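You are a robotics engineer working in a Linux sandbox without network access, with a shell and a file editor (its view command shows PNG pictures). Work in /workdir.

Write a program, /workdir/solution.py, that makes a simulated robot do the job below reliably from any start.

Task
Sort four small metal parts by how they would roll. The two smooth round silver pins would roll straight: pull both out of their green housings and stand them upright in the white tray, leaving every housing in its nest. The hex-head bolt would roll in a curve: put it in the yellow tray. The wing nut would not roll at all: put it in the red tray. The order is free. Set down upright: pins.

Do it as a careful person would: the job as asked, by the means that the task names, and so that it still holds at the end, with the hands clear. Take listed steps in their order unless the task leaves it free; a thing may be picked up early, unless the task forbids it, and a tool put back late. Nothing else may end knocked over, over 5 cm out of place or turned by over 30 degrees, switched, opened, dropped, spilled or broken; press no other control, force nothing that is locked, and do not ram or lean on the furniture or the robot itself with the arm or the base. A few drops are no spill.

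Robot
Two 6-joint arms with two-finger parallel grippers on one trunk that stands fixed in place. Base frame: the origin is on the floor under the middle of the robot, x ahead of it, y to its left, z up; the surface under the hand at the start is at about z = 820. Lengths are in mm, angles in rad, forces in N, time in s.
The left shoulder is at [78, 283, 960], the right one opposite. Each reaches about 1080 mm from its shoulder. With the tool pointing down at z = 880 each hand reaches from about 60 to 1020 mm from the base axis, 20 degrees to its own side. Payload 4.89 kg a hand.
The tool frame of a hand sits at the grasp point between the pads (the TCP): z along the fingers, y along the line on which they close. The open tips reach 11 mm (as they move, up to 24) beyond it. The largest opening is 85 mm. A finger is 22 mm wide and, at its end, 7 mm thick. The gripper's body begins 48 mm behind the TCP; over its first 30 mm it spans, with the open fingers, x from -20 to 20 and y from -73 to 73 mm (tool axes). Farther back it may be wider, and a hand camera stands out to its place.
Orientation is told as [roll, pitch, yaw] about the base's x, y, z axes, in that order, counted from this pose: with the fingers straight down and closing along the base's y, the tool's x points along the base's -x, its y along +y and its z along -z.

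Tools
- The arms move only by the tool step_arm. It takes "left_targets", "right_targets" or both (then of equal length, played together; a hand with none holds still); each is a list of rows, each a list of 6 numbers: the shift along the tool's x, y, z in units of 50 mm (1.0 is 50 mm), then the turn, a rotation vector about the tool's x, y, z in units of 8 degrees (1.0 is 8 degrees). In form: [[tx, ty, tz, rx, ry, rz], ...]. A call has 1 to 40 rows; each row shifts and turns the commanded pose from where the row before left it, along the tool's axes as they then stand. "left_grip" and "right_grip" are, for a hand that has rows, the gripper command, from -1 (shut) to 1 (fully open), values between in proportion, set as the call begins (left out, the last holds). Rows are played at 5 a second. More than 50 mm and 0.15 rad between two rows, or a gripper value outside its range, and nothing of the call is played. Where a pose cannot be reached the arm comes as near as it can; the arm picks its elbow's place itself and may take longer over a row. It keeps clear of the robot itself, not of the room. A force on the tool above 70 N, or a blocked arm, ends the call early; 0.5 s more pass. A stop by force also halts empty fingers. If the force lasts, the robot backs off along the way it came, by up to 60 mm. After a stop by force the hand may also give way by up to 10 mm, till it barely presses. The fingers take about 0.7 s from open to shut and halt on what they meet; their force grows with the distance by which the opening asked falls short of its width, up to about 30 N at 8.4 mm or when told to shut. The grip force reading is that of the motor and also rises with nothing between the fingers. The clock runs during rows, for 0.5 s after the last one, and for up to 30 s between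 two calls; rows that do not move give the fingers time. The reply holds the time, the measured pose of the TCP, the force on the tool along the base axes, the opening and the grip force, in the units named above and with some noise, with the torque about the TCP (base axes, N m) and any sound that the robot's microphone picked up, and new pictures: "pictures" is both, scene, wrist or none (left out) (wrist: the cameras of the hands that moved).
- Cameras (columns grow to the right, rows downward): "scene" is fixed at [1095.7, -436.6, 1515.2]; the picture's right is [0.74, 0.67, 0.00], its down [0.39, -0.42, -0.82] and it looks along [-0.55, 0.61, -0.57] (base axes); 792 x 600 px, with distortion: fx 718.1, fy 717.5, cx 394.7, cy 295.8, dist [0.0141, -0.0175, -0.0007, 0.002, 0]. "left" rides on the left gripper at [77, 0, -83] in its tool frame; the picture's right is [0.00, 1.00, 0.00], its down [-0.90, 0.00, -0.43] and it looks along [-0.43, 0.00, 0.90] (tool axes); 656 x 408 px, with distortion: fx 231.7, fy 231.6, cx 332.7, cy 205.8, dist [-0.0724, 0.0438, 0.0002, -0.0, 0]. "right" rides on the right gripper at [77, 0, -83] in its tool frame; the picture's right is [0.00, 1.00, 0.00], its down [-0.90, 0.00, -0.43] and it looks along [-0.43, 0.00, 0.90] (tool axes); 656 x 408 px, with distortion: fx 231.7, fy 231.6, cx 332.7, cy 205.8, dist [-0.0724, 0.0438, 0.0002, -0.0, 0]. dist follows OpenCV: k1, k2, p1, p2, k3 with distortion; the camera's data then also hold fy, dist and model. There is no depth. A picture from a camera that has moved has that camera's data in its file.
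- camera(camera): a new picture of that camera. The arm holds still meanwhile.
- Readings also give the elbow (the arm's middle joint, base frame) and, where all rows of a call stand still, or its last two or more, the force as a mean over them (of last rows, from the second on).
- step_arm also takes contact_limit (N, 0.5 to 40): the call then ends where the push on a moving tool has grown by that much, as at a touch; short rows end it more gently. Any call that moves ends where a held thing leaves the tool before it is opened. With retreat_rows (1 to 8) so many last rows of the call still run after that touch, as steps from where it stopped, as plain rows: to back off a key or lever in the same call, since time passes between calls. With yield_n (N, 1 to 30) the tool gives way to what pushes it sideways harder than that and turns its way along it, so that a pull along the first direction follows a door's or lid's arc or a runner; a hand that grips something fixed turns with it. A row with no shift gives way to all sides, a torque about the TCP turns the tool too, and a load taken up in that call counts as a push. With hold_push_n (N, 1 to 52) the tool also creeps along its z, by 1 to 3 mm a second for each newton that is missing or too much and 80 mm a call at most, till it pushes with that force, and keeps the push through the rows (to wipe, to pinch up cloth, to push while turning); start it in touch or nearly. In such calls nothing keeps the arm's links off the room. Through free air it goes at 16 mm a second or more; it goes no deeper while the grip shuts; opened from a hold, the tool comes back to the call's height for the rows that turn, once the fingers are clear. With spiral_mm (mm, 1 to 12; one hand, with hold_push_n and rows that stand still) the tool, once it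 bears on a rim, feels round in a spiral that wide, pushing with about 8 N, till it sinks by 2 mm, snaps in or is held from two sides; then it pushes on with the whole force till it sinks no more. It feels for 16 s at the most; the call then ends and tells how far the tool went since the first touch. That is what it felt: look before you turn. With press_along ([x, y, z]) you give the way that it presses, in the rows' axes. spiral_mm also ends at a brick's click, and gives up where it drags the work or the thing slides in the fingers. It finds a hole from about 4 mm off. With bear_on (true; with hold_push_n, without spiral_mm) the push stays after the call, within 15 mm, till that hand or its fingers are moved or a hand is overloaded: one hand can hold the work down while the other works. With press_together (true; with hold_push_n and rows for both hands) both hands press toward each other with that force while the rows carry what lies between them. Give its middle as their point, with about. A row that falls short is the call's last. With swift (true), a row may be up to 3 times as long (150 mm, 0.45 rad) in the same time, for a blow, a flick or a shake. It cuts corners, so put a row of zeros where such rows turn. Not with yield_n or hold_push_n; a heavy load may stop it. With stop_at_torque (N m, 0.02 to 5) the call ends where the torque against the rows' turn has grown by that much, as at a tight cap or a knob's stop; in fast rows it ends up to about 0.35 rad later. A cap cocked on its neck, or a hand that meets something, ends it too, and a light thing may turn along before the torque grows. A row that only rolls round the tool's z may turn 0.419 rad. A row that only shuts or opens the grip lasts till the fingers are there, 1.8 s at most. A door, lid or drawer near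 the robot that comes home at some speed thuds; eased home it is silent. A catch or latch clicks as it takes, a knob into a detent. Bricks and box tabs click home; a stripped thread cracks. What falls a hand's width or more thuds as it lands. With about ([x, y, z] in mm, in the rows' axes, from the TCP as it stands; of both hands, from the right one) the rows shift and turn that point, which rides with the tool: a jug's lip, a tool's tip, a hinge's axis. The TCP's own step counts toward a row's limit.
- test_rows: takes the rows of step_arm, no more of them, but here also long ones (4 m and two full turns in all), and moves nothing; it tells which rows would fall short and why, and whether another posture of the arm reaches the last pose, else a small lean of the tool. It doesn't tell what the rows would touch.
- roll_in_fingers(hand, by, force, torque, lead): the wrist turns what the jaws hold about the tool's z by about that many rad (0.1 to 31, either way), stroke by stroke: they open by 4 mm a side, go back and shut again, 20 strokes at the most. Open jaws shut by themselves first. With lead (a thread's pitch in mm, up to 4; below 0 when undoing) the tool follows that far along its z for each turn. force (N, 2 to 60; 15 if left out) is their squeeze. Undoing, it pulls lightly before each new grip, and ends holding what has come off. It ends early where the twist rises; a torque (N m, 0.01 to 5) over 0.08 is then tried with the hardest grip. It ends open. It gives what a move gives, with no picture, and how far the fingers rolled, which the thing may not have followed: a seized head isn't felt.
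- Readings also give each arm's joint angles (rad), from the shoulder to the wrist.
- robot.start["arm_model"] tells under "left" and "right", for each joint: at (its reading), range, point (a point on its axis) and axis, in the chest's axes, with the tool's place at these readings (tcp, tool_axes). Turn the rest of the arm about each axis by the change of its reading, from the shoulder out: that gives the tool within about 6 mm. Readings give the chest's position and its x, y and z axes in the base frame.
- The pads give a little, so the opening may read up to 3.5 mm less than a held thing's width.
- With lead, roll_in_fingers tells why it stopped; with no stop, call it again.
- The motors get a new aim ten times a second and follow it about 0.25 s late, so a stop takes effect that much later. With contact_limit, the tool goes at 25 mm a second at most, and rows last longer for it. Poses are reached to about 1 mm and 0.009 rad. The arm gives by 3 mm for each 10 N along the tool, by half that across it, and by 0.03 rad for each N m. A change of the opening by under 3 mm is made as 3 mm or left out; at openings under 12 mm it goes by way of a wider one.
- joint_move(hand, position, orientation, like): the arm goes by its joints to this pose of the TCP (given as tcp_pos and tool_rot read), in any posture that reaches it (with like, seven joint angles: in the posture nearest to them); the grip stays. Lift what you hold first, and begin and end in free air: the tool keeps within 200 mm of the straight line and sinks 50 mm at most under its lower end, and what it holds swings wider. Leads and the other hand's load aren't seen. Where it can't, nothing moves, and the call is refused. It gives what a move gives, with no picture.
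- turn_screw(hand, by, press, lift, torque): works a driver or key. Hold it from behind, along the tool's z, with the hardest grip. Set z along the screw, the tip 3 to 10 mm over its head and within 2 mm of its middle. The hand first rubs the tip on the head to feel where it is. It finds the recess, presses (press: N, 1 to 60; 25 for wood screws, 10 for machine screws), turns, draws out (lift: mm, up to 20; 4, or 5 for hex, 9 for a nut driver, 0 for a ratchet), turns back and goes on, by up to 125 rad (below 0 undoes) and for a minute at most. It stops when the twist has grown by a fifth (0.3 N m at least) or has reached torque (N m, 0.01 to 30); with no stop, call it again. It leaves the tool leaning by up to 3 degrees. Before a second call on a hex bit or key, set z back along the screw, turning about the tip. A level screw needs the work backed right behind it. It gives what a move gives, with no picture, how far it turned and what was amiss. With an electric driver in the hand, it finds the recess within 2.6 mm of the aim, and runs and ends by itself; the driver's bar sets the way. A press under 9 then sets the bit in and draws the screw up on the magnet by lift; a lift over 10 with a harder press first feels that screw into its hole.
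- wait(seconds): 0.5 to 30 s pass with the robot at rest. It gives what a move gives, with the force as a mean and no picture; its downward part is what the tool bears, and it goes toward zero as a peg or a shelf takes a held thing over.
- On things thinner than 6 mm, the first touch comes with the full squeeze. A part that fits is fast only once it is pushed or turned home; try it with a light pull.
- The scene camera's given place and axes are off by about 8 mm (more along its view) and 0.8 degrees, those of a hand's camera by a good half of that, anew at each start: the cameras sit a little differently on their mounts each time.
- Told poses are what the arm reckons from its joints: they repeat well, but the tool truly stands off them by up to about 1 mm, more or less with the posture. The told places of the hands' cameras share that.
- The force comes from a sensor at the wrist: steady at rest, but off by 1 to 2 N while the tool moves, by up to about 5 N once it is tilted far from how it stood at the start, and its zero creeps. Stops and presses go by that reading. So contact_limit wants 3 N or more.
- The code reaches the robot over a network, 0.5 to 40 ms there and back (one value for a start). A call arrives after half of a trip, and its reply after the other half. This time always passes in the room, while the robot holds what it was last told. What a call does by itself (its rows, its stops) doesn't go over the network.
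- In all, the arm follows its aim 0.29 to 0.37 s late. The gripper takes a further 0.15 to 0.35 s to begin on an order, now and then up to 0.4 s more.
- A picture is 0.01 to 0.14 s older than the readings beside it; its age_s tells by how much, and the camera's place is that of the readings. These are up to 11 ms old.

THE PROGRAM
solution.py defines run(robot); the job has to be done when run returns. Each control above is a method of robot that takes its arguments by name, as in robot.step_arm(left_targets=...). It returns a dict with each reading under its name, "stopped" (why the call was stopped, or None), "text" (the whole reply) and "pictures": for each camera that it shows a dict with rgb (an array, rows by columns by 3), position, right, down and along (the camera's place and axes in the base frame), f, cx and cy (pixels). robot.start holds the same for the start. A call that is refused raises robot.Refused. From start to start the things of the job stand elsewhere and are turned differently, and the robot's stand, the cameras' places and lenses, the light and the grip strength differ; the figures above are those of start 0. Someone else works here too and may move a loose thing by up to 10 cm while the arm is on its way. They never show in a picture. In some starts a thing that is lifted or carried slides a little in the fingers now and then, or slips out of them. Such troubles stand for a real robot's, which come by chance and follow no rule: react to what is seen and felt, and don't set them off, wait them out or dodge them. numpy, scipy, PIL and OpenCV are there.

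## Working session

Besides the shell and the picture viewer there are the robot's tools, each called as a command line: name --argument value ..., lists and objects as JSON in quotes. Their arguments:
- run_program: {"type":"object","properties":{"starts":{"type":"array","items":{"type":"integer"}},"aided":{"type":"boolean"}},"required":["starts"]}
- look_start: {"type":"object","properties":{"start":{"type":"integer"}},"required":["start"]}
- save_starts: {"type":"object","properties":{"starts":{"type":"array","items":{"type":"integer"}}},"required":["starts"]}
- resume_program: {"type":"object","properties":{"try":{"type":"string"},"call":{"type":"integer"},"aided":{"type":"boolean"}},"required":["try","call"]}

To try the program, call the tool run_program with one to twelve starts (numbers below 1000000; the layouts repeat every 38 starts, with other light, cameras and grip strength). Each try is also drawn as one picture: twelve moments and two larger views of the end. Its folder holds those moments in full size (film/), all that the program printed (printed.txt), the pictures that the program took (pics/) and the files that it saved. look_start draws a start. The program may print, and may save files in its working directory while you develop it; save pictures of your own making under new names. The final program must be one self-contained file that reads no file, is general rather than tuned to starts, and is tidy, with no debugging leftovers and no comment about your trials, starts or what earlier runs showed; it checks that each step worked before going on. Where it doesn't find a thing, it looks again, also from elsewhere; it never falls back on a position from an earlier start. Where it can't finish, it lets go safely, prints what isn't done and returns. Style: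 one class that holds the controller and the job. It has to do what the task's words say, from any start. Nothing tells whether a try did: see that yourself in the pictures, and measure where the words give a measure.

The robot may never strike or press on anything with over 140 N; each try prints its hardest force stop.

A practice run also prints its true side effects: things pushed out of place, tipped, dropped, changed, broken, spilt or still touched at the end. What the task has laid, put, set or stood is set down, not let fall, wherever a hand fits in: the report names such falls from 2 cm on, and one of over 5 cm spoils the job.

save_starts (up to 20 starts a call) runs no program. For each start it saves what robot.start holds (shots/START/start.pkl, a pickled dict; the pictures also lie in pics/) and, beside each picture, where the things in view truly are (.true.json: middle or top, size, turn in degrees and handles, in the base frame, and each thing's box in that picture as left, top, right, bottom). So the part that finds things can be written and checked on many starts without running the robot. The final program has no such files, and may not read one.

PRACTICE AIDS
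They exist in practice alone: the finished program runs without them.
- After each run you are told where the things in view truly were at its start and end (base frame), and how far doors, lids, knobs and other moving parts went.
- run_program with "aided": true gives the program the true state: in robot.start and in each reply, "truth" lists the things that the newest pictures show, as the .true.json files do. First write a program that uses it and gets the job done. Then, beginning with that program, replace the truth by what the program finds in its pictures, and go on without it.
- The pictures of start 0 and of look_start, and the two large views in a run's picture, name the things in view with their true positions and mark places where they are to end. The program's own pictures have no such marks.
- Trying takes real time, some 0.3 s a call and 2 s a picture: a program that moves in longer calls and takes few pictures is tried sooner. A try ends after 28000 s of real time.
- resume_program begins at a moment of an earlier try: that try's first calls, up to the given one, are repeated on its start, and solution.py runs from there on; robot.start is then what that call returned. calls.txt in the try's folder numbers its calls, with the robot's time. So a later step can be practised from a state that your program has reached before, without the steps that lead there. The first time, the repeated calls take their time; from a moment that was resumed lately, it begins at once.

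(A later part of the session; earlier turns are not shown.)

run_program --starts '[2100,2101,2102]' --aided true

```text
start 2100: the program ran to its end; ended at 572 s after 407 calls; force stops 0; side effects: reject tray was pushed out of place; wing nut was let fall 3 cm into its place; picture: runs/027_start2100/film.png
truly, at the start (base frame, mm): short aluminium pin middle [871.0, 129.0, 911.0], turned -90.0 degrees; pass tray top [590.0, 5.0, 822.0], turned -90.0 degrees; short aluminium pin middle [972.0, 129.0, 911.0], turned -90.0 degrees; bolt middle [379.0, 14.0, 829.0], turned 89.0 degrees; hold tray middle [590.0, 145.0, 837.0], turned -90.0 degrees; wing nut middle [429.0, -30.0, 830.0], turned -77.0 degrees; reject tray middle [590.0, -135.0, 837.0], turned -90.0 degrees; inspect button middle [555.0, 262.0, 880.0], slid to -0.0 (shut 0.0, open 4.0); recipe dial middle [555.0, 317.0, 880.0], turned to -45.0 degrees (shut -45.0, open 45.0); beacon switch middle [555.0, 372.0, 880.0], turned to 90.0 degrees (shut 0.0, open 90.0); pin block middle [585.0, -275.0, 832.0], turned 0.0 degrees; laptop power plug middle [540.0, -397.0, 865.0], turned 90.0 degrees; camera switch middle [555.0, 425.0, 880.0], turned to 90.0 degrees (shut 0.0, open 90.0); bearing housing middle [772.0, -218.0, 898.0], turned -90.0 degrees; bearing housing middle [772.0, -136.0, 898.0], turned -91.0 degrees; bearing housing middle [772.0, -298.0, 898.0], turned -90.0 degrees
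truly, at the end (base frame, mm): short aluminium pin middle [871.0, 129.0, 911.0], turned -90.0 degrees; pass tray top [590.0, 4.0, 822.0], turned -90.0 degrees; short aluminium pin middle [972.0, 129.0, 911.0], turned -90.0 degrees; bolt middle [478.0, 139.0, 825.0], turned 63.0 degrees; hold tray middle [596.0, 146.0, 837.0], turned -90.0 degrees; wing nut middle [475.0, -175.0, 829.0], turned 10.0 degrees; reject tray middle [522.0, -133.0, 837.0], turned -90.0 degrees; pass tray middle [590.0, 4.0, 837.0], turned -90.0 degrees; pin block middle [585.0, -275.0, 832.0], turned 0.0 degrees; bearing housing middle [772.0, -136.0, 898.0], turned -91.0 degrees; bearing housing middle [772.0, -218.0, 898.0], turned -90.0 degrees; bearing housing middle [772.0, -31.0, 897.0], turned -90.0 degrees; laptop power plug middle [540.0, -397.0, 865.0], turned 90.0 degrees; bearing housing middle [772.0, -298.0, 898.0], turned -90.0 degrees; bearing housing middle [772.0, 48.0, 897.0], turned -90.0 degrees; bearing housing middle [871.0, -136.0, 898.0], turned -90.0 degrees
truly, parts that move: inspect button slides from 0 (shut) to 4 (open) mm: -0 at the start, -0 to -0 on the way, -0 at the end; recipe dial turns from -45 (shut) to 45 (open) degrees: -45 at the start, -45 to -45 on the way, -45 at the end; beacon switch turns from 0 (shut) to 90 (open) degrees: 90 at the start, 90 to 90 on the way, 90 at the end; camera switch turns from 0 (shut) to 90 (open) degrees: 90 at the start, 90 to 90 on the way, 90 at the end
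# 0
bolt: the fingers are empty
# 1
# 2
# 3
# 4
the fingers cannot get at the bolt
# 5
# 6
the fingers cannot get at the bolt
# 7
the wing nut was not found
# 8
the fingers cannot get at the bolt
# 9
the wing nut was not found

start 2101: the program ran to its end; ended at 720 s after 526 calls; force stops 0; side effects: none; picture: runs/027_start2101/film.png
truly, at the start (base frame, mm): short aluminium pin middle [871.0, 179.0, 911.0], turned -90.0 degrees; pass tray top [590.0, 55.0, 822.0], turned -90.0 degrees; short aluminium pin middle [972.0, 179.0, 911.0], turned -90.0 degrees; bolt middle [368.0, -86.0, 829.0], turned -124.0 degrees; hold tray middle [590.0, 195.0, 837.0], turned -90.0 degrees; wing nut middle [326.0, -26.0, 830.0], turned -149.0 degrees; reject tray middle [590.0, -85.0, 837.0], turned -90.0 degrees; inspect button middle [555.0, 312.0, 880.0], slid to -0.0 (shut 0.0, open 4.0); recipe dial middle [555.0, 367.0, 880.0], turned to -45.0 degrees (shut -45.0, open 45.0); laptop power plug middle [540.0, -347.0, 865.0], turned 90.0 degrees; beacon switch middle [555.0, 422.0, 880.0], turned to 90.0 degrees (shut 0.0, open 90.0); pin block middle [585.0, -225.0, 832.0], turned 0.0 degrees; bearing housing middle [772.0, -168.0, 898.0], turned -90.0 degrees; camera switch middle [555.0, 475.0, 880.0], turned to 90.0 degrees (shut 0.0, open 90.0); bearing housing middle [772.0, -248.0, 898.0], turned -90.0 degrees; bearing housing middle [772.0, -86.0, 898.0], turned -91.0 degrees
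truly, at the end (base frame, mm): short aluminium pin middle [871.0, 179.0, 911.0], turned -90.0 degrees; pass tray top [590.0, 55.0, 822.0], turned -90.0 degrees; short aluminium pin middle [972.0, 179.0, 911.0], turned -90.0 degrees; bolt middle [509.0, -125.0, 848.0], turned 38.0 degrees; hold tray middle [592.0, 195.0, 837.0], turned -90.0 degrees; wing nut middle [594.0, -80.0, 829.0], turned 0.0 degrees; reject tray middle [583.0, -88.0, 837.0], turned -89.0 degrees; pin block middle [585.0, -225.0, 832.0], turned 0.0 degrees; pass tray middle [590.0, 55.0, 837.0], turned -90.0 degrees; bearing housing middle [772.0, -86.0, 898.0], turned -91.0 degrees; bearing housing middle [772.0, -168.0, 898.0], turned -90.0 degrees; bearing housing middle [772.0, 19.0, 897.0], turned -90.0 degrees; laptop power plug middle [540.0, -347.0, 865.0], turned 90.0 degrees; bearing housing middle [772.0, -248.0, 898.0], turned -90.0 degrees; bearing housing middle [772.0, 99.0, 897.0], turned -90.0 degrees; bearing housing middle [871.0, -86.0, 898.0], turned -90.0 degrees
truly, parts that move: inspect button slides from 0 (shut) to 4 (open) mm: -0 at the start, -0 to -0 on the way, -0 at the end; recipe dial turns from -45 (shut) to 45 (open) degrees: -45 at the start, -45 to -45 on the way, -45 at the end; beacon switch turns from 0 (shut) to 90 (open) degrees: 90 at the start, 90 to 90 on the way, 90 at the end; camera switch turns from 0 (shut) to 90 (open) degrees: 90 at the start, 90 to 90 on the way, 90 at the end
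# 0
bolt: something is in the way
the bolt was not found
# 1
wing nut: the fingers are empty
wing nut: it is not in its tray
the wing nut was not found
# 2
# 3
# 4
# 5
# 6
the bolt was not found
# 7
# 8
the bolt was not found
# 9

start 2102: the program ran to its end; ended at 601 s after 414 calls; force stops 1, the hardest at 88 N; side effects: wing nut was let fall 4 cm into its place; picture: runs/027_start2102/film.png
truly, at the start (base frame, mm): short aluminium pin middle [871.0, 179.0, 911.0], turned -90.0 degrees; pass tray top [590.0, 55.0, 822.0], turned -90.0 degrees; short aluminium pin middle [972.0, 179.0, 911.0], turned -90.0 degrees; bolt middle [379.0, 237.0, 829.0], turned 105.0 degrees; hold tray middle [590.0, 195.0, 837.0], turned -90.0 degrees; wing nut middle [329.0, -62.0, 830.0], turned 140.0 degrees; reject tray middle [590.0, -85.0, 837.0], turned -90.0 degrees; recipe dial middle [555.0, 367.0, 880.0], turned to -45.0 degrees (shut -45.0, open 45.0); beacon switch middle [555.0, 422.0, 880.0], turned to 90.0 degrees (shut 0.0, open 90.0); inspect button middle [555.0, 312.0, 880.0], slid to -0.0 (shut 0.0, open 4.0); camera switch middle [555.0, 475.0, 880.0], turned to 90.0 degrees (shut 0.0, open 90.0); pass tray middle [590.0, 55.0, 837.0], turned -90.0 degrees; pin block middle [585.0, -225.0, 832.0], turned 0.0 degrees; bearing housing middle [772.0, 179.0, 897.0], turned -91.0 degrees; laptop power plug middle [540.0, -347.0, 865.0], turned 90.0 degrees; bearing housing middle [772.0, -86.0, 898.0], turned -91.0 degrees
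truly, at the end (base frame, mm): short aluminium pin middle [871.0, 179.0, 911.0], turned -90.0 degrees; pass tray top [589.0, 52.0, 822.0], turned -92.0 degrees; short aluminium pin middle [972.0, 179.0, 911.0], turned -90.0 degrees; bolt middle [605.0, 215.0, 834.0], turned -163.0 degrees; hold tray middle [607.0, 213.0, 839.0], turned -69.0 degrees; wing nut middle [485.0, -60.0, 830.0], turned -110.0 degrees; reject tray middle [592.0, -85.0, 837.0], turned -90.0 degrees; pin block middle [585.0, -225.0, 832.0], turned 0.0 degrees; pass tray middle [589.0, 52.0, 837.0], turned -92.0 degrees; bearing housing middle [772.0, -86.0, 898.0], turned -91.0 degrees; bearing housing middle [772.0, -168.0, 898.0], turned -90.0 degrees; bearing housing middle [772.0, 19.0, 897.0], turned -90.0 degrees; laptop power plug middle [540.0, -347.0, 865.0], turned 90.0 degrees; bearing housing middle [772.0, -248.0, 898.0], turned -90.0 degrees; bearing housing middle [772.0, 99.0, 897.0], turned -90.0 degrees; bearing housing middle [871.0, -86.0, 898.0], turned -90.0 degrees
truly, parts that move: recipe dial turns from -45 (shut) to 45 (open) degrees: -45 at the start, -45 to -45 on the way, -45 at the end; beacon switch turns from 0 (shut) to 90 (open) degrees: 90 at the start, 90 to 90 on the way, 90 at the end; inspect button slides from 0 (shut) to 4 (open) mm: -0 at the start, -0 to -0 on the way, -0 at the end; camera switch turns from 0 (shut) to 90 (open) degrees: 90 at the start, 90 to 90 on the way, 90 at the end
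# 0
# 1
# 2
the bolt was not found
# 3
# 4
# 5
# 6
bolt: stopped in row 11 (left hand): the force on the tool passed its limit at 88 N (the readings are from after the stop); the commanded pose is now the measured one
# 7
the fingers cannot get at the wing nut
# 8
# 9
the fingers cannot get at the wing nut
```

```bash
cd /workdir && cp main_v4.py solution.py; for r in 2100 2101 2102; do echo == $r; grep -h "^X " runs/027_start$r/log.txt | tr -s ' ' | sed 's/array//g; s/[()]//g; s/\. / /g; s/\.,/,/g; s/\.\]/]/g' | cut -c3-110 | paste -sd' ' | sed 's/ DROP/\nDROP/g'; done
```

```text
== 2100
trouble bolt the fingers are empty
DROP bolt [[-142, -54, 826], 79, 120] END 52s [[ -2, -1, 831], -4, 60]
DROP wing nut [[-112, 20, 830], 0, 0] END 29s [[ 1, -0, 834], 0, 0]
DROP bolt [[-122, -71, 826], -45, 120] END 28s [[ -2, -1, 830], -3, 120]
DROP wing nut [[-117, 19, 830], 0, 0] END 27s [[ 0, -0, 834], 0, 0]
DROP bolt [[-110, -7, 825], 63, 172] END 11s [[-110, -7, 825], 63, 172] trouble wing nut the fingers are empty
DROP wing nut [[-22, 36, 829], 37, 114] END 39s [[ 9, -6, 829], -32, 114] trouble bolt the fingers cannot get at the bolt
DROP bolt [[-110, -7, 825], 63, 172] END 11s [[-110, -7, 825], 63, 172]
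DROP wing nut [[-113, -43, 829], 10, 114] END 37s [[-113, -43, 829], 10, 114] trouble bolt the fingers cannot get at the bolt
DROP bolt [[-110, -7, 825], 63, 172] END 11s [[-110, -7, 825], 63, 172] trouble wing nut the wing nut was not found
DROP wing nut [[-113, -43, 829], 10, 114] END 39s [[-113, -43, 829], 10, 114]
== 2101
DROP bolt [[-109, -51, 843], -13, 128] END 57s [[-110, -51, 843], -14, 128]
DROP wing nut [[-264, 60, 830], 31, 0] END 86s [[ -2, 0, 834], 1, 0]
DROP bolt [[-146, -30, 826], -36, 120] END 27s [[ -2, -1, 830], -3, 120] trouble wing nut the fingers are empty
DROP wing nut [[-204, 7, 826], 24, 90] END 27s [[ 0, 1, 830], 1, 90] trouble bolt the fingers are empty
DROP bolt [[ 16, 16, 832], -37, 60] END 36s [[ -5, 1, 832], 3, 60]
DROP wing nut [[-116, -29, 825], -7, 114] END 30s [[ 0, -4, 829], -1, 114]
DROP bolt [[-107, 2, 848], -15, 53] END 34s [[-107, 2, 848], -15, 53]
DROP wing nut [[ 0, -4, 829], -1, 114] END 28s [[ -0, -7, 829], 0, 114] trouble bolt the bolt was not found
DROP bolt [[ -74, -301, 848], 6, 38] END 36s [[ -74, -301, 848], 6, 38]
DROP wing nut [[-138, 76, 825], -63, 114] END 29s [[ 4, 6, 829], 0, 114]
== 2102
DROP bolt [[-178, -1, 827], -57, 60] END 27s [[ -2, 1, 831], -4, 60]
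DROP wing nut [[-123, -1, 830], -1, 0] END 26s [[ -3, -0, 834], 0, 0]
DROP bolt [[-106, 8, 845], -45, 67] END 38s [[-106, 8, 845], -45, 67]
DROP wing nut [[ -3, -0, 834], 0, 0] END 32s [[ -6, -0, 834], 0, 0]
DROP bolt [[-116, 27, 826], 66, 120] END 37s [[ 0, 8, 830], -4, 120]
DROP wing nut [[-118, -30, 830], 24, 0] END 26s [[ -2, -1, 834], 22, 0]
DROP bolt [[-102, -17, 844], 50, 118] END 76s [[ 12, 21, 834], 18, 1]
DROP wing nut [[-106, 25, 830], 70, 0] END 11s [[-106, 25, 830], 70, 0]
DROP bolt [[-118, 4, 829], 83, 0] END 35s [[ -0, -0, 834], 17, 1] trouble wing nut the fingers cannot get at the wing nut
DROP wing nut [[-106, 25, 830], 70, 0] END 11s [[-106, 25, 830], 70, 0]
```

```bash
cd /workdir && ls -la && cmp solution.py main_v4.py; wc -l main.py main_v4.py solution.py
```

```text
total 519272
drwxr-xr-x  7 agent agent      4096 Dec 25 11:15 .
drwxr-xr-x 22 root  root       4096 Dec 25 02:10 ..
-rw-r--r--  1 agent agent      2519 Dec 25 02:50 base0.py
-rw-r--r--  1 agent agent 334498405 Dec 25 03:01 cache.pkl
-rw-r--r--  1 agent agent 195068664 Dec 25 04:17 ds.pkl
-rw-r--r--  1 agent agent       256 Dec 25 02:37 ds.py
-rw-r--r--  1 agent agent     14708 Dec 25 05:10 ed1.py
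-rw-r--r--  1 agent agent       703 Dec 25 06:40 ed2.py
-rw-r--r--  1 agent agent      5777 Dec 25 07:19 ed3.py
-rw-r--r--  1 agent agent      2867 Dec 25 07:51 ed4.py
-rw-r--r--  1 agent agent       697 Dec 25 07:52 ed5.py
-rw-r--r--  1 agent agent      2866 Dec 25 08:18 ed6.py
-rw-r--r--  1 agent agent       248 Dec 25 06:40 edlib.py
-rw-r--r--  1 agent agent      1210 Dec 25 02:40 fing.py
-rw-r--r--  1 agent agent       670 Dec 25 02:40 he.pkl
-rw-r--r--  1 agent agent      2060 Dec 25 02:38 he.py
-rw-r--r--  1 agent agent      1433 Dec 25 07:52 job_cock.py
-rw-r--r--  1 agent agent       749 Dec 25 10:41 job_dbg.py
-rw-r--r--  1 agent agent       681 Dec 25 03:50 job_drop.py
-rw-r--r--  1 agent agent       923 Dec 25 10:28 job_flip.py
-rw-r--r--  1 agent agent      2521 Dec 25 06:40 job_house.py
-rw-r--r--  1 agent agent      2029 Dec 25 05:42 job_kick.py
-rw-r--r--  1 agent agent      1425 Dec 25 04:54 job_lane.py
-rw-r--r--  1 agent agent       940 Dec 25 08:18 job_probe.py
-rw-r--r--  1 agent agent       390 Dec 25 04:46 job_r.py
-rw-r--r--  1 agent agent       939 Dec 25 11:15 job_wall.py
-rw-r--r--  1 agent agent      2548 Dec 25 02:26 kin.py
-rw-r--r--  1 agent agent      1184 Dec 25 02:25 lib.py
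-rw-r--r--  1 agent agent         0 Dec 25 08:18 log.txt
-rw-r--r--  1 agent agent   1528137 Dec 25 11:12 m.png
-rw-r--r--  1 agent agent     58955 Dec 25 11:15 main.py
-rw-r--r--  1 agent agent     28541 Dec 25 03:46 main_v1.py
-rw-r--r--  1 agent agent     49679 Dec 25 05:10 main_v2.py
-rw-r--r--  1 agent agent     55273 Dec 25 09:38 main_v3.py
-rw-r--r--  1 agent agent     56988 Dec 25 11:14 main_v4.py
-rw-r--r--  1 agent agent      1597 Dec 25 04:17 mkds.py
-rw-r--r--  1 agent agent       612 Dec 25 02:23 mont.py
drwxr-xr-x  2 agent agent      4096 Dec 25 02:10 pics
drwxr-xr-x 99 agent agent      4096 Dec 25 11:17 runs
drwxr-xr-x 40 agent agent      4096 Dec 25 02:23 shots
-rw-r--r--  1 agent agent      1009 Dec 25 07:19 show.py
-rw-r--r--  1 agent agent       903 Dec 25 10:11 slips.py
-rw-r--r--  1 agent agent     56988 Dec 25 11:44 solution.py
drwxr-xr-x  3 agent agent      4096 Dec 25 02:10 start0
-rw-r--r--  1 agent agent      1224 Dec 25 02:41 t1.py
-rw-r--r--  1 agent agent       571 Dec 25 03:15 t10.py
-rw-r--r--  1 agent agent       967 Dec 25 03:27 t11.py
-rw-r--r--  1 agent agent       940 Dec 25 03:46 t12.py
-rw-r--r--  1 agent agent       628 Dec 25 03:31 t13.py
-rw-r--r--  1 agent agent       670 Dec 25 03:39 t14.py
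-rw-r--r--  1 agent agent      1124 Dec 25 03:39 t15.py
-rw-r--r--  1 agent agent      1379 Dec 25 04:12 t16.py
-rw-r--r--  1 agent agent      1283 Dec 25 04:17 t17.py
-rw-r--r--  1 agent agent       993 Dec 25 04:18 t18.py
-rw-r--r--  1 agent agent       752 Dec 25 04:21 t19.py
-rw-r--r--  1 agent agent      1497 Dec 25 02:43 t2.py
-rw-r--r--  1 agent agent       607 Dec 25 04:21 t20.py
-rw-r--r--  1 agent agent       731 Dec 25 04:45 t21.py
-rw-r--r--  1 agent agent       327 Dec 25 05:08 t22.py
-rw-r--r--  1 agent agent      1074 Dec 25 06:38 t23.py
-rw-r--r--  1 agent agent       819 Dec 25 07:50 t24.py
-rw-r--r--  1 agent agent      1086 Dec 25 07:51 t25.py
-rw-r--r--  1 agent agent       807 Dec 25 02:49 t3.py
-rw-r--r--  1 agent agent      3818 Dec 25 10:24 t30.out
-rw-r--r--  1 agent agent      1503 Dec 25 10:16 t30.py
-rw-r--r--  1 agent agent       742 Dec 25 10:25 t31.py
-rw-r--r--  1 agent agent      1033 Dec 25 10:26 t32.py
-rw-r--r--  1 agent agent       755 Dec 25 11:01 t33.py
-rw-r--r--  1 agent agent       333 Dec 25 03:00 t4.py
-rw-r--r--  1 agent agent      1132 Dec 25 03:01 t5.py
-rw-r--r--  1 agent agent      1843 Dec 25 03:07 t6.py
-rw-r--r--  1 agent agent       673 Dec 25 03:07 t7.py
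-rw-r--r--  1 agent agent      1395 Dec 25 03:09 t8.py
-rw-r--r--  1 agent agent      1759 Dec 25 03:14 t9.py
-rw-r--r--  1 agent agent      1120 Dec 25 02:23 tab.py
-rw-r--r--  1 agent agent      2814 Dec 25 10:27 tail.py
drwxr-xr-x  2 agent agent      4096 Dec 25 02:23 v
-rw-r--r--  1 agent agent      7949 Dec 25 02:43 vis.py
-rw-r--r--  1 agent agent      2293 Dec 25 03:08 vis2.py
-rw-r--r--  1 agent agent      2253 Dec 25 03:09 vis3.py
-rw-r--r--  1 agent agent      3467 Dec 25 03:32 vis4.py
  1181 main.py
  1141 main_v4.py
  1141 solution.py
  3463 total
```

```bash
cd /workdir && sed -n 1,420p main.py
```

```text
"""Sort two pins, a hex bolt and a wing nut into their trays with the left hand and its camera.

Lengths are in mm and angles in rad, in the base frame. A flat pose is (x, y, yaw).
"""
from itertools import product
from types import SimpleNamespace

import cv2
import numpy as np
from scipy.spatial.transform import Rotation

UP = np.array([0.0, 0.0, 1.0])
TOOL_DOWN = np.diag([-1.0, 1.0, -1.0])
FULL_OPENING, PART_OPENING = 85.0, 40.0
TOUCH_FORCE = 6.0
# A held pin may slide this far down in the fingers; the hand and its load keep a margin from the room.
SLIDE, MARGIN = 18.0, 6.0
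ATTEMPTS, ROUNDS = 6, 3

TABLE_Z, CLEAR_Z = 820.0, 980.0
TRAY_HALF = np.array([95.0, 62.5])
TRAY_FLOOR_Z, TRAY_RIM_Z = 824.0, 855.0
TRAY_COLOURS = ("white", "yellow", "red")
PARTS = {
    "wing nut": SimpleNamespace(tray="red", lengths=(27, 52)),
    "bolt": SimpleNamespace(tray="yellow", lengths=(54, 85)),
}
STEPS = (*PARTS, "pins")

PIN_COUNT, PIN_RADIUS, PIN_LENGTH = 2, 12.5, 48.0
NESTS = np.array([[x, y, 0.0] for x in (-100, 0, 100) for y in (-80, 0, 80)])
NEST_Z, FLANGE_Z, COLLAR_Z = 887.0, 892.0, 907.0
COLLAR_RADIUS, COLLAR_WALL = 16.25, 6.5
# In the rack's frame: its overhanging top, its base, the control box and the camera post.
FIXTURES = np.array([[[-158, -450, 852], [200, 600, 890]], [[-144, -450, 0], [200, 600, 890]],
                     [[-420, 175, 0], [-260, 420, 892]], [[-171, 301, 0], [-131, 381, 1600]]], float)
SURVEY = ((-170, 30), (-70, -110), (-360, -210), (-480, -40), (-400, 90), (-310, -60))
# The hand leans outward and to the left: it reaches farther and the forearm clears the camera post.
LEAN, HEADING = np.radians([40, 25])
SHOULDER, TURNING_X = np.array([60.0, 420.0, 0.0]), 560.0


# ---------------------------------------------------------------- geometry

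def unit(vectors):
    return vectors / (np.linalg.norm(vectors, axis=-1, keepdims=True) + 1e-9)


def at(point, z):
    return np.array([point[0], point[1], z], float)


def flat_distance(a, b):
    return float(np.hypot(a[0] - b[0], a[1] - b[1]))


def ring(radius, count):
    angles = np.linspace(0, 2 * np.pi, count, endpoint=False)
    return radius * np.c_[np.cos(angles), np.sin(angles), np.zeros(count)]


def place(shape, poses):
    """The points of a shape (n, 3) at each of the flat poses (m, 3), as (m, n, 3)."""
    poses = np.atleast_2d(poses)
    cos, sin = np.cos(poses[:, 2:]), np.sin(poses[:, 2:])
    x = poses[:, :1] + cos * shape[:, 0] - sin * shape[:, 1]
    y = poses[:, 1:2] + sin * shape[:, 0] + cos * shape[:, 1]
    return np.stack([x, y, np.broadcast_to(shape[:, 2], x.shape)], -1)


def seen_from(pose, points):
    """Where points lie, seen from above, in the frame of a flat pose."""
    cos, sin = np.cos(pose[2]), np.sin(pose[2])
    return (np.asarray(points)[..., :2] - pose[:2]) @ [[cos, -sin], [sin, cos]]


def outside_tray(tray, points):
    """How far points lie outside a tray's rim, seen from above; negative inside."""
    return (np.abs(seen_from(tray, points)) - TRAY_HALF).max(-1)


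def line_angle(angle):
    """The angle of the same line between a quarter turn to either side."""
    return (angle + np.pi / 2) % np.pi - np.pi / 2


def heading(angle):
    return np.array([np.cos(angle), np.sin(angle), 0.0])


def tool_axes(roll=0.0, pitch=0.0, yaw=0.0):
    return Rotation.from_euler("xyz", [roll, pitch, yaw]).as_matrix() @ TOOL_DOWN


def tool_angles(axes):
    return Rotation.from_matrix(axes @ TOOL_DOWN).as_euler("xyz")


def leaning_axes(axis=UP, toward=heading(HEADING), lean=LEAN):
    """Tool axes that lean from a pin's axis toward a direction, the camera over the pin's top."""
    x = axis * np.sin(lean) + toward * np.cos(lean)
    z = toward * np.sin(lean) - axis * np.cos(lean)
    return np.stack([x, np.cross(z, x), z], -1)


def poses_through(stops, step, turn):
    """Tool poses (position, axes) on straight lines through some stops, at most a step and a turn apart."""
    poses = [stops[0]]
    for (start, start_axes), (end, end_axes) in zip(stops, stops[1:]):
        first, last = tool_angles(start_axes), tool_angles(end_axes)
        count = int(np.ceil(max(np.linalg.norm(end - start) / step, np.linalg.norm(last - first) / turn, 1)))
        poses += [(start + share * (end - start), tool_axes(*(first + share * (last - first))))
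                  for share in np.arange(1, count + 1) / count]
    return poses


def rows_through(poses):
    return [[*((b - a) @ axes / 50).tolist(), *(Rotation.from_matrix(axes.T @ then).as_rotvec(True) / 8).tolist()]
            for (a, axes), (b, then) in zip(poses, poses[1:])]


def tip_reach(gap):
    """How far the finger tips stand beyond the TCP; they swing on 55 mm links."""
    return np.sqrt(55.0 ** 2 - (gap / 2 - 7.0) ** 2) - 31.0


def search(score, start, span, step, rounds=3):
    """Maximise a vectorised score on ever finer grids; gives the best parameters and score."""
    best, span, step = (np.array(v, float) for v in (start, span, step))
    for _ in range(rounds):
        ticks = [np.arange(-round(a / b), round(a / b) + 1) * b for a, b in zip(span, step)]
        trials = best + np.stack(np.meshgrid(*ticks), -1).reshape(-1, len(best))
        values = np.concatenate([score(trials[i:i + 4000]) for i in range(0, len(trials), 4000)])
        best, span, step = trials[values.argmax()], np.minimum(span, step), step / 2
    return best, float(values.max())


# ---------------------------------------------------------------- camera

def blur(image, sigma):
    return cv2.GaussianBlur(image, (0, 0), sigma)


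def disc(radius):
    return cv2.getStructuringElement(cv2.MORPH_ELLIPSE, (2 * radius + 1, 2 * radius + 1))


def sample(image, pixels):
    return cv2.remap(image, pixels.astype(np.float32), None, cv2.INTER_LINEAR)


def project(view, points):
    local = (points - view.eye) @ view.frame.T
    flat = local[..., :2] / np.maximum(local[..., 2:], 1.0)
    x, y = flat[..., 0], flat[..., 1]
    k1, k2, p1, p2, k3 = view.dist
    r2 = np.minimum(x * x + y * y, 4.0)
    bent = flat * (1 + r2 * (k1 + r2 * (k2 + r2 * k3)))[..., None]
    bent[..., 0] += 2 * p1 * x * y + p2 * (r2 + 2 * x * x)
    bent[..., 1] += 2 * p2 * x * y + p1 * (r2 + 2 * y * y)
    return np.clip(bent * view.focal + view.centre, -5000, 5000)


def level_grid(view, centre, half, z, cell):
    """The points of a level grid round a centre, and their pixels."""
    xs, ys = (np.arange(c - h, c + h + cell, cell) for c, h in zip(centre, np.broadcast_to(half, 2)))
    grid = np.stack([*np.meshgrid(xs, ys), np.full((len(ys), len(xs)), z)], -1)
    return grid, project(view, grid)


def make_view(picture, tcp, axes, gap, mount):
    """A hand picture with its corrected camera, where it is clear of the fingers, and its edges."""
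    frame = np.array([picture["right"], picture["down"], picture["along"]], float)
    view = SimpleNamespace(
        rgb=np.asarray(picture["rgb"], np.float32),
        eye=np.asarray(picture["position"], float) + mount[:3] @ frame,
        frame=Rotation.from_euler("z", mount[3]).as_matrix() @ frame,
        focal=np.array([picture["f"], picture["fy"]]),
        centre=np.array([picture["cx"], picture["cy"]]),
        dist=np.asarray(picture["dist"], float), tcp=tcp, axes=axes, gap=gap, fresh=None)
    view.clear = np.ones(view.rgb.shape[:2], np.float32)
    reach, inner = tip_reach(gap), gap / 2 - 1.5
    pad = [(13, y, z) for y in (inner, inner + 18) for z in (reach - 45, reach + 1.5)]
    links = [(20, inner, reach - 42), (20, inner + 34, reach - 42), (20, inner, -70), (20, 76, -70)]
    body = [(22, y, z) for y in (0, 40) for z in (-47, -70)]
    for side in (-1, 1):
        for corners in (pad, links, body):
            box = np.array([[x * face, y * side, z] for x, y, z in corners for face in (-1, 1)])
            hull = cv2.convexHull(project(view, tcp + box @ axes.T).astype(np.int32))
            cv2.fillConvexPoly(view.clear, hull, 0.0)
    view.edges = edge_directions(view.rgb) * view.clear[..., None]
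    return view


def edge_directions(rgb):
    """Each pixel's edge as a vector at twice its normal's angle, about 1 long at any contrast."""
    image = blur(np.sqrt(rgb + 20), 0.7)
    dx, dy = cv2.Sobel(image, cv2.CV_32F, 1, 0), cv2.Sobel(image, cv2.CV_32F, 0, 1)
    xx, yy, xy = (blur(term.mean(2), 0.6) for term in (dx * dx, dy * dy, dx * dy))
    power = xx + yy
    scale = 0.5 * power + 0.7 * blur(power, 2.5) + 3 * np.percentile(power, 25) + 1e-6
    return np.dstack([xx - yy, 2 * xy]) / scale[..., None]


def support_along(field, pixels, directions):
    """How well the lines of a field of edges run along given directions at given pixels."""
    lines, (x, y) = sample(field, pixels), np.moveaxis(unit(directions), -1, 0)
    return lines[..., 0] * (y * y - x * x) - lines[..., 1] * 2 * x * y


def edge_support(view, points, tangents):
    """How well the picture's edges run along an outline, on the mean of its points."""
    pixels = project(view, points)
    return support_along(view.edges, pixels, project(view, points + 0.3 * tangents) - pixels).mean(-1)


def fit_mount(view):
    """The camera's shift and twist on its mount, from the outline of the open finger tips."""
    y = view.gap / 2
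    edges = [([10, y + t, 9.5], [0, 0, 1]) for t in np.linspace(1, 6, 10)]
    edges += [([t, y, 11], [0, -1, 0]) for t in np.linspace(-8, 8, 10)]
    edges += [([-11, y, 9.5 - t], [0, -1, 0]) for t in np.linspace(3, 22, 10)]
    points, normals = (np.array(v, float) for v in zip(*edges))
    points, normals = (np.vstack([v, v * [1, -1, 1]]) @ view.axes.T for v in (points, normals))
    points += view.tcp
    local = (points - view.eye) @ view.frame.T
    out = 1.2 * unit(project(view, points + normals) - project(view, points))
    light = blur(view.rgb.max(2), 0.8)

    def score(mounts):
        turns = Rotation.from_euler("z", mounts[:, 3:]).as_matrix()
        moved = (local - mounts[:, None, :3]) @ turns.transpose(0, 2, 1)
        pixels = project(view, view.eye + moved @ view.frame)
        return np.tanh((sample(light, pixels + out) - sample(light, pixels - out)) / 80).mean(1)

    mount, _ = search(score, [0, 0, 0, 0], [12, 12, 12, 0], [0.8, 0.8, 3, 1], 1)
    return search(score, mount, [0.8, 0.8, 3, 0.02], [0.4, 0.4, 1, 0.01], 5)


# ---------------------------------------------------------------- trays and loose parts

def tint(rgb, colour):
    red, green, blue = np.moveaxis(rgb, -1, 0)
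    if colour == "red":
        return red - np.maximum(green, blue)
    return np.minimum(red, green) - blue if colour == "yellow" else rgb.min(-1)


def colour_of(rgb):
    colour = max(("red", "yellow"), key=lambda name: tint(rgb, name))
    return colour if tint(rgb, colour) > 0.3 * rgb.max() else "white"


def tray_outline(grow, z=TRAY_RIM_Z):
    """16 points along each of a tray's four sides, so far outside its rim."""
    (long, short), t = TRAY_HALF + grow, np.linspace(-1, 1, 16)
    sides = [np.c_[t * (long - 15), np.full(16, side * short)] for side in (-1, 1)]
    sides += [np.c_[np.full(16, side * long), t * (short - 15)] for side in (-1, 1)]
    return np.c_[np.vstack(sides), np.full(64, z)]


def fit_tray(view, colour, guess, hidden=0.0):
    """Fit a tray's rim near a guess; a side that is out of sight scores as given by hidden."""
    shade = blur(tint(view.rgb, colour), 0.6)

    def score(poses):
        inner, outer = (project(view, place(tray_outline(grow), poses)) for grow in (-1.5, 3.0))
        seen = (sample(view.clear, inner) * sample(view.clear, outer)).reshape(-1, 4, 16)
        step = np.tanh((sample(shade, inner) - sample(shade, outer)) / 20).reshape(-1, 4, 16)
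        sides = ((step * seen).sum(2) + 2 * hidden) / (seen.sum(2) + 2)
        return np.sort(sides, axis=1) @ [0.3, 0.3, 0.2, 0.2]

    pose, value = search(score, guess, [4, 4, 0.03], [2, 2, 0.015])
    pixels = project(view, place(tray_outline(-35.0, TRAY_FLOOR_Z), pose))
    floor = sample(view.rgb, pixels)[sample(view.clear, pixels) > 0.99]
    return pose, value if len(floor) > 10 and colour_of(np.median(floor, 0)) == colour else 0.0


def find_tray(view, colour):
    """The flat pose of the tray of this colour if its whole rim is in the picture, else None."""
    cell = 3.0
    grid, pixels = level_grid(view, (560, view.eye[1]), (300, 520), TRAY_RIM_Z, cell)
    shade = sample(blur(tint(view.rgb, colour), 0.6), pixels)
    seen = cv2.erode(sample(view.clear, pixels), disc(2))
    slopes = np.dstack([cv2.Sobel(shade, cv2.CV_32F, *order) / 4 * seen for order in ((1, 0), (0, 1))])
    slopes /= np.linalg.norm(slopes, axis=2, keepdims=True) + 15
    guesses = []
    for yaw in np.radians(np.arange(-90, 90, 3)):
        inner, outer = (place(tray_outline(grow), [0, 0, yaw])[0, :, :2] for grow in (-1.5, 3.0))
        pattern = np.zeros((81, 81, 2), np.float32)
        columns, rows = np.round((inner + outer) / 2 / cell).astype(int).T + 40
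        pattern[rows, columns] = inner - outer
        match = cv2.matchTemplate(slopes, pattern, cv2.TM_CCORR)
        for _ in range(3):
            _, value, _, (column, row) = cv2.minMaxLoc(match)
            guesses.append((value, *grid[row + 40, column + 40, :2], yaw))
            cv2.circle(match, (column, row), 12, 0.0, -1)
    fits = [fit_tray(view, colour, guess[1:]) for guess in sorted(guesses, reverse=True)[:20]]
    pose, value = max(fits, key=lambda fit: fit[1])
    return pose if value > 0.68 else None


def tray_walls(view, tray, grid):
    """Where a tray's rim and outer walls cover a level grid of 1 mm cells."""
    def outline(grow, z):
        corners = np.array([[x, y, 0.0] for x in (-1, 1) for y in (-1, 1)]) * [*(TRAY_HALF + grow), 0]
        rays = place(corners + z * UP, tray)[0] - view.eye
        points = view.eye + rays * (grid[0, 0, 2] - view.eye[2]) / rays[:, 2:] - grid[0, 0]
        return cv2.convexHull(points[:, :2].astype(np.int32))

    rim, foot = outline(0.0, TRAY_RIM_Z), outline(-9.0, TABLE_Z)
    walls = np.zeros(grid.shape[:2], np.uint8)
    cv2.fillConvexPoly(walls, cv2.convexHull(np.vstack([rim, foot])), 1)
    cv2.fillConvexPoly(walls, rim, 0)
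    cv2.polylines(walls, [rim], True, 1, 5)
    return cv2.dilate(walls, disc(4)) > 0


def find_islands(view, trays, half):
    """Small things on the bare table or a tray's floor: patches of fine detail in a smooth ground.

    Gives the flat pose of each, its yaw along its length, and that length.
    """
    light = blur(np.sqrt(view.rgb.mean(2) + 20), 0.8)
    detail = blur(np.abs(cv2.Laplacian(light, cv2.CV_32F, ksize=3)), 1.2)
    grid, pixels = level_grid(view, view.tcp[:2], half, TABLE_Z + 9, 1.0)
    detail, light, seen = sample(detail, pixels), sample(light, pixels), sample(view.clear, pixels) > 0.99
    seen[[0, -1]] = seen[:, [0, -1]] = False
    noise = max(0.03 * np.median(light[seen]), 2.8 * np.percentile(detail[seen], 25))
    smooth = cv2.morphologyEx(((detail < noise) & seen).astype(np.uint8), cv2.MORPH_OPEN, disc(3))
    _, areas, stats, _ = cv2.connectedComponentsWithStats(smooth, connectivity=4)
    ground = areas == 1 + stats[1:, cv2.CC_STAT_AREA].argmax()
    walls = np.zeros_like(seen)
    for tray in trays:
        ground |= (outside_tray(tray, grid) < 0) & (smooth > 0)
        walls |= tray_walls(view, tray, grid)
    islands = []
    for limit in (noise, 1.7 * noise):
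        rough = (((detail > limit) & ~walls) | ~seen).astype(np.uint8)
        _, specks, stats, _ = cv2.connectedComponentsWithStats(rough)
        small = (stats[:, 2:4].max(1) < 80) & (stats[:, cv2.CC_STAT_AREA] > 12)
        small[specks[~seen]] = False
        count, groups = cv2.connectedComponents(cv2.dilate(small[specks].astype(np.uint8), disc(3)))
        for label in range(1, count):
            zone = groups == label
            body = zone & small[specks]
            if body.sum() < 200 or np.percentile(detail[body], 90) < 2.7 * noise:
                continue
            shore = (cv2.dilate(zone.astype(np.uint8), disc(4)) > 0) & ~zone
            points = grid[body][:, :2]
            centre = points.mean(0)
            across, along = np.linalg.eigh(np.cov(points.T))[1].T
            if (ground[shore].sum() > max(0.65 * (shore & ~walls).sum(), 0.3 * shore.sum())
                    and 10 < np.ptp(points @ across) < 35
                    and all(flat_distance(centre, pose) > 25 for pose, _ in islands)):
                yaw = line_angle(np.arctan2(along[1], along[0]))
                islands.append((np.array([*centre, yaw]), np.ptp(points @ along)))
    return islands


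# ---------------------------------------------------------------- rack and pins

def green_share(view):
    red, green, blue = np.moveaxis(view.rgb, -1, 0)
    share = np.clip(2.5 * (green - red) / (green + 20), 0, 1) * (green > blue) * view.clear
    return blur(share, 1.0)


def housing_support(view, green, racks):
    """For each flat pose of the rack and each nest, how well a green collar stands out there."""
    on, off = (sample(green, project(view, place((NESTS[:, None] + outline).reshape(-1, 3), racks)))
               for outline in (ring(COLLAR_RADIUS, 12) + (COLLAR_Z - 2) * UP, ring(42, 12) + FLANGE_Z * UP))
    return (on - off).reshape(-1, len(NESTS), 12).mean(2)


def find_rack(view):
    """The flat pose of the middle of the nine green housings, or None."""
    green = green_share(view)

    def score(racks):
        return housing_support(view, green, racks).mean(1)

    pose, _ = search(score, [view.eye[0] + 150, view.eye[1], 0], [200, 250, 0], [10, 10, 1], 1)
    pose, value = search(score, pose, [8, 8, 0.04], [2, 2, 0.01])
    return pose if value > 0.72 else None


def fit_top(views, guess, span, height_span=0):
    """Fit the round top of an upright pin near a guess; gives its middle and its support."""
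    circle = ring(PIN_RADIUS, 36)
    tangents = unit(np.cross(UP, circle))

    def score(tops):
        return np.min([edge_support(view, tops[:, None] + circle, tangents) for view in views], 0)

    return search(score, guess, [span, span, height_span], [1, 1, 1])


def make_pin(centre, axis=UP, number=None, falling=False):
    """A pin by its middle and the direction of its top; an upright one stands on either end."""
    upright = abs(axis[2]) > 0.95
    return SimpleNamespace(centre=centre, axis=np.sign(axis[2]) * UP if upright else axis, upright=upright,
                           number=number, falling=falling)


def pin_rims(centres, axes):
    """Points round both ends and the middle of each pin."""
    side = unit(np.cross(axes, UP) + [1e-3, 0, 0])
    frames = np.stack([side, np.cross(axes, side), axes], -2)
    rims = np.vstack([ring(PIN_RADIUS, 8) + level * PIN_LENGTH * UP for level in (-0.5, 0, 0.5)])
    return centres[..., None, :] + rims @ frames


def pin_outline(eye, centres, axes):
    """Points on the outline of each pin as it is seen from an eye, and the outline's directions."""
    centre, axis = centres[:, None], axes[:, None]
    axis = axis * np.where((axis * (eye - centre)).sum(-1, keepdims=True) < 0, -1, 1)
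    side = unit(np.cross(axis, eye - centre + 1e-3))
    front = np.cross(side, axis)
    points, tangents = [], []
```

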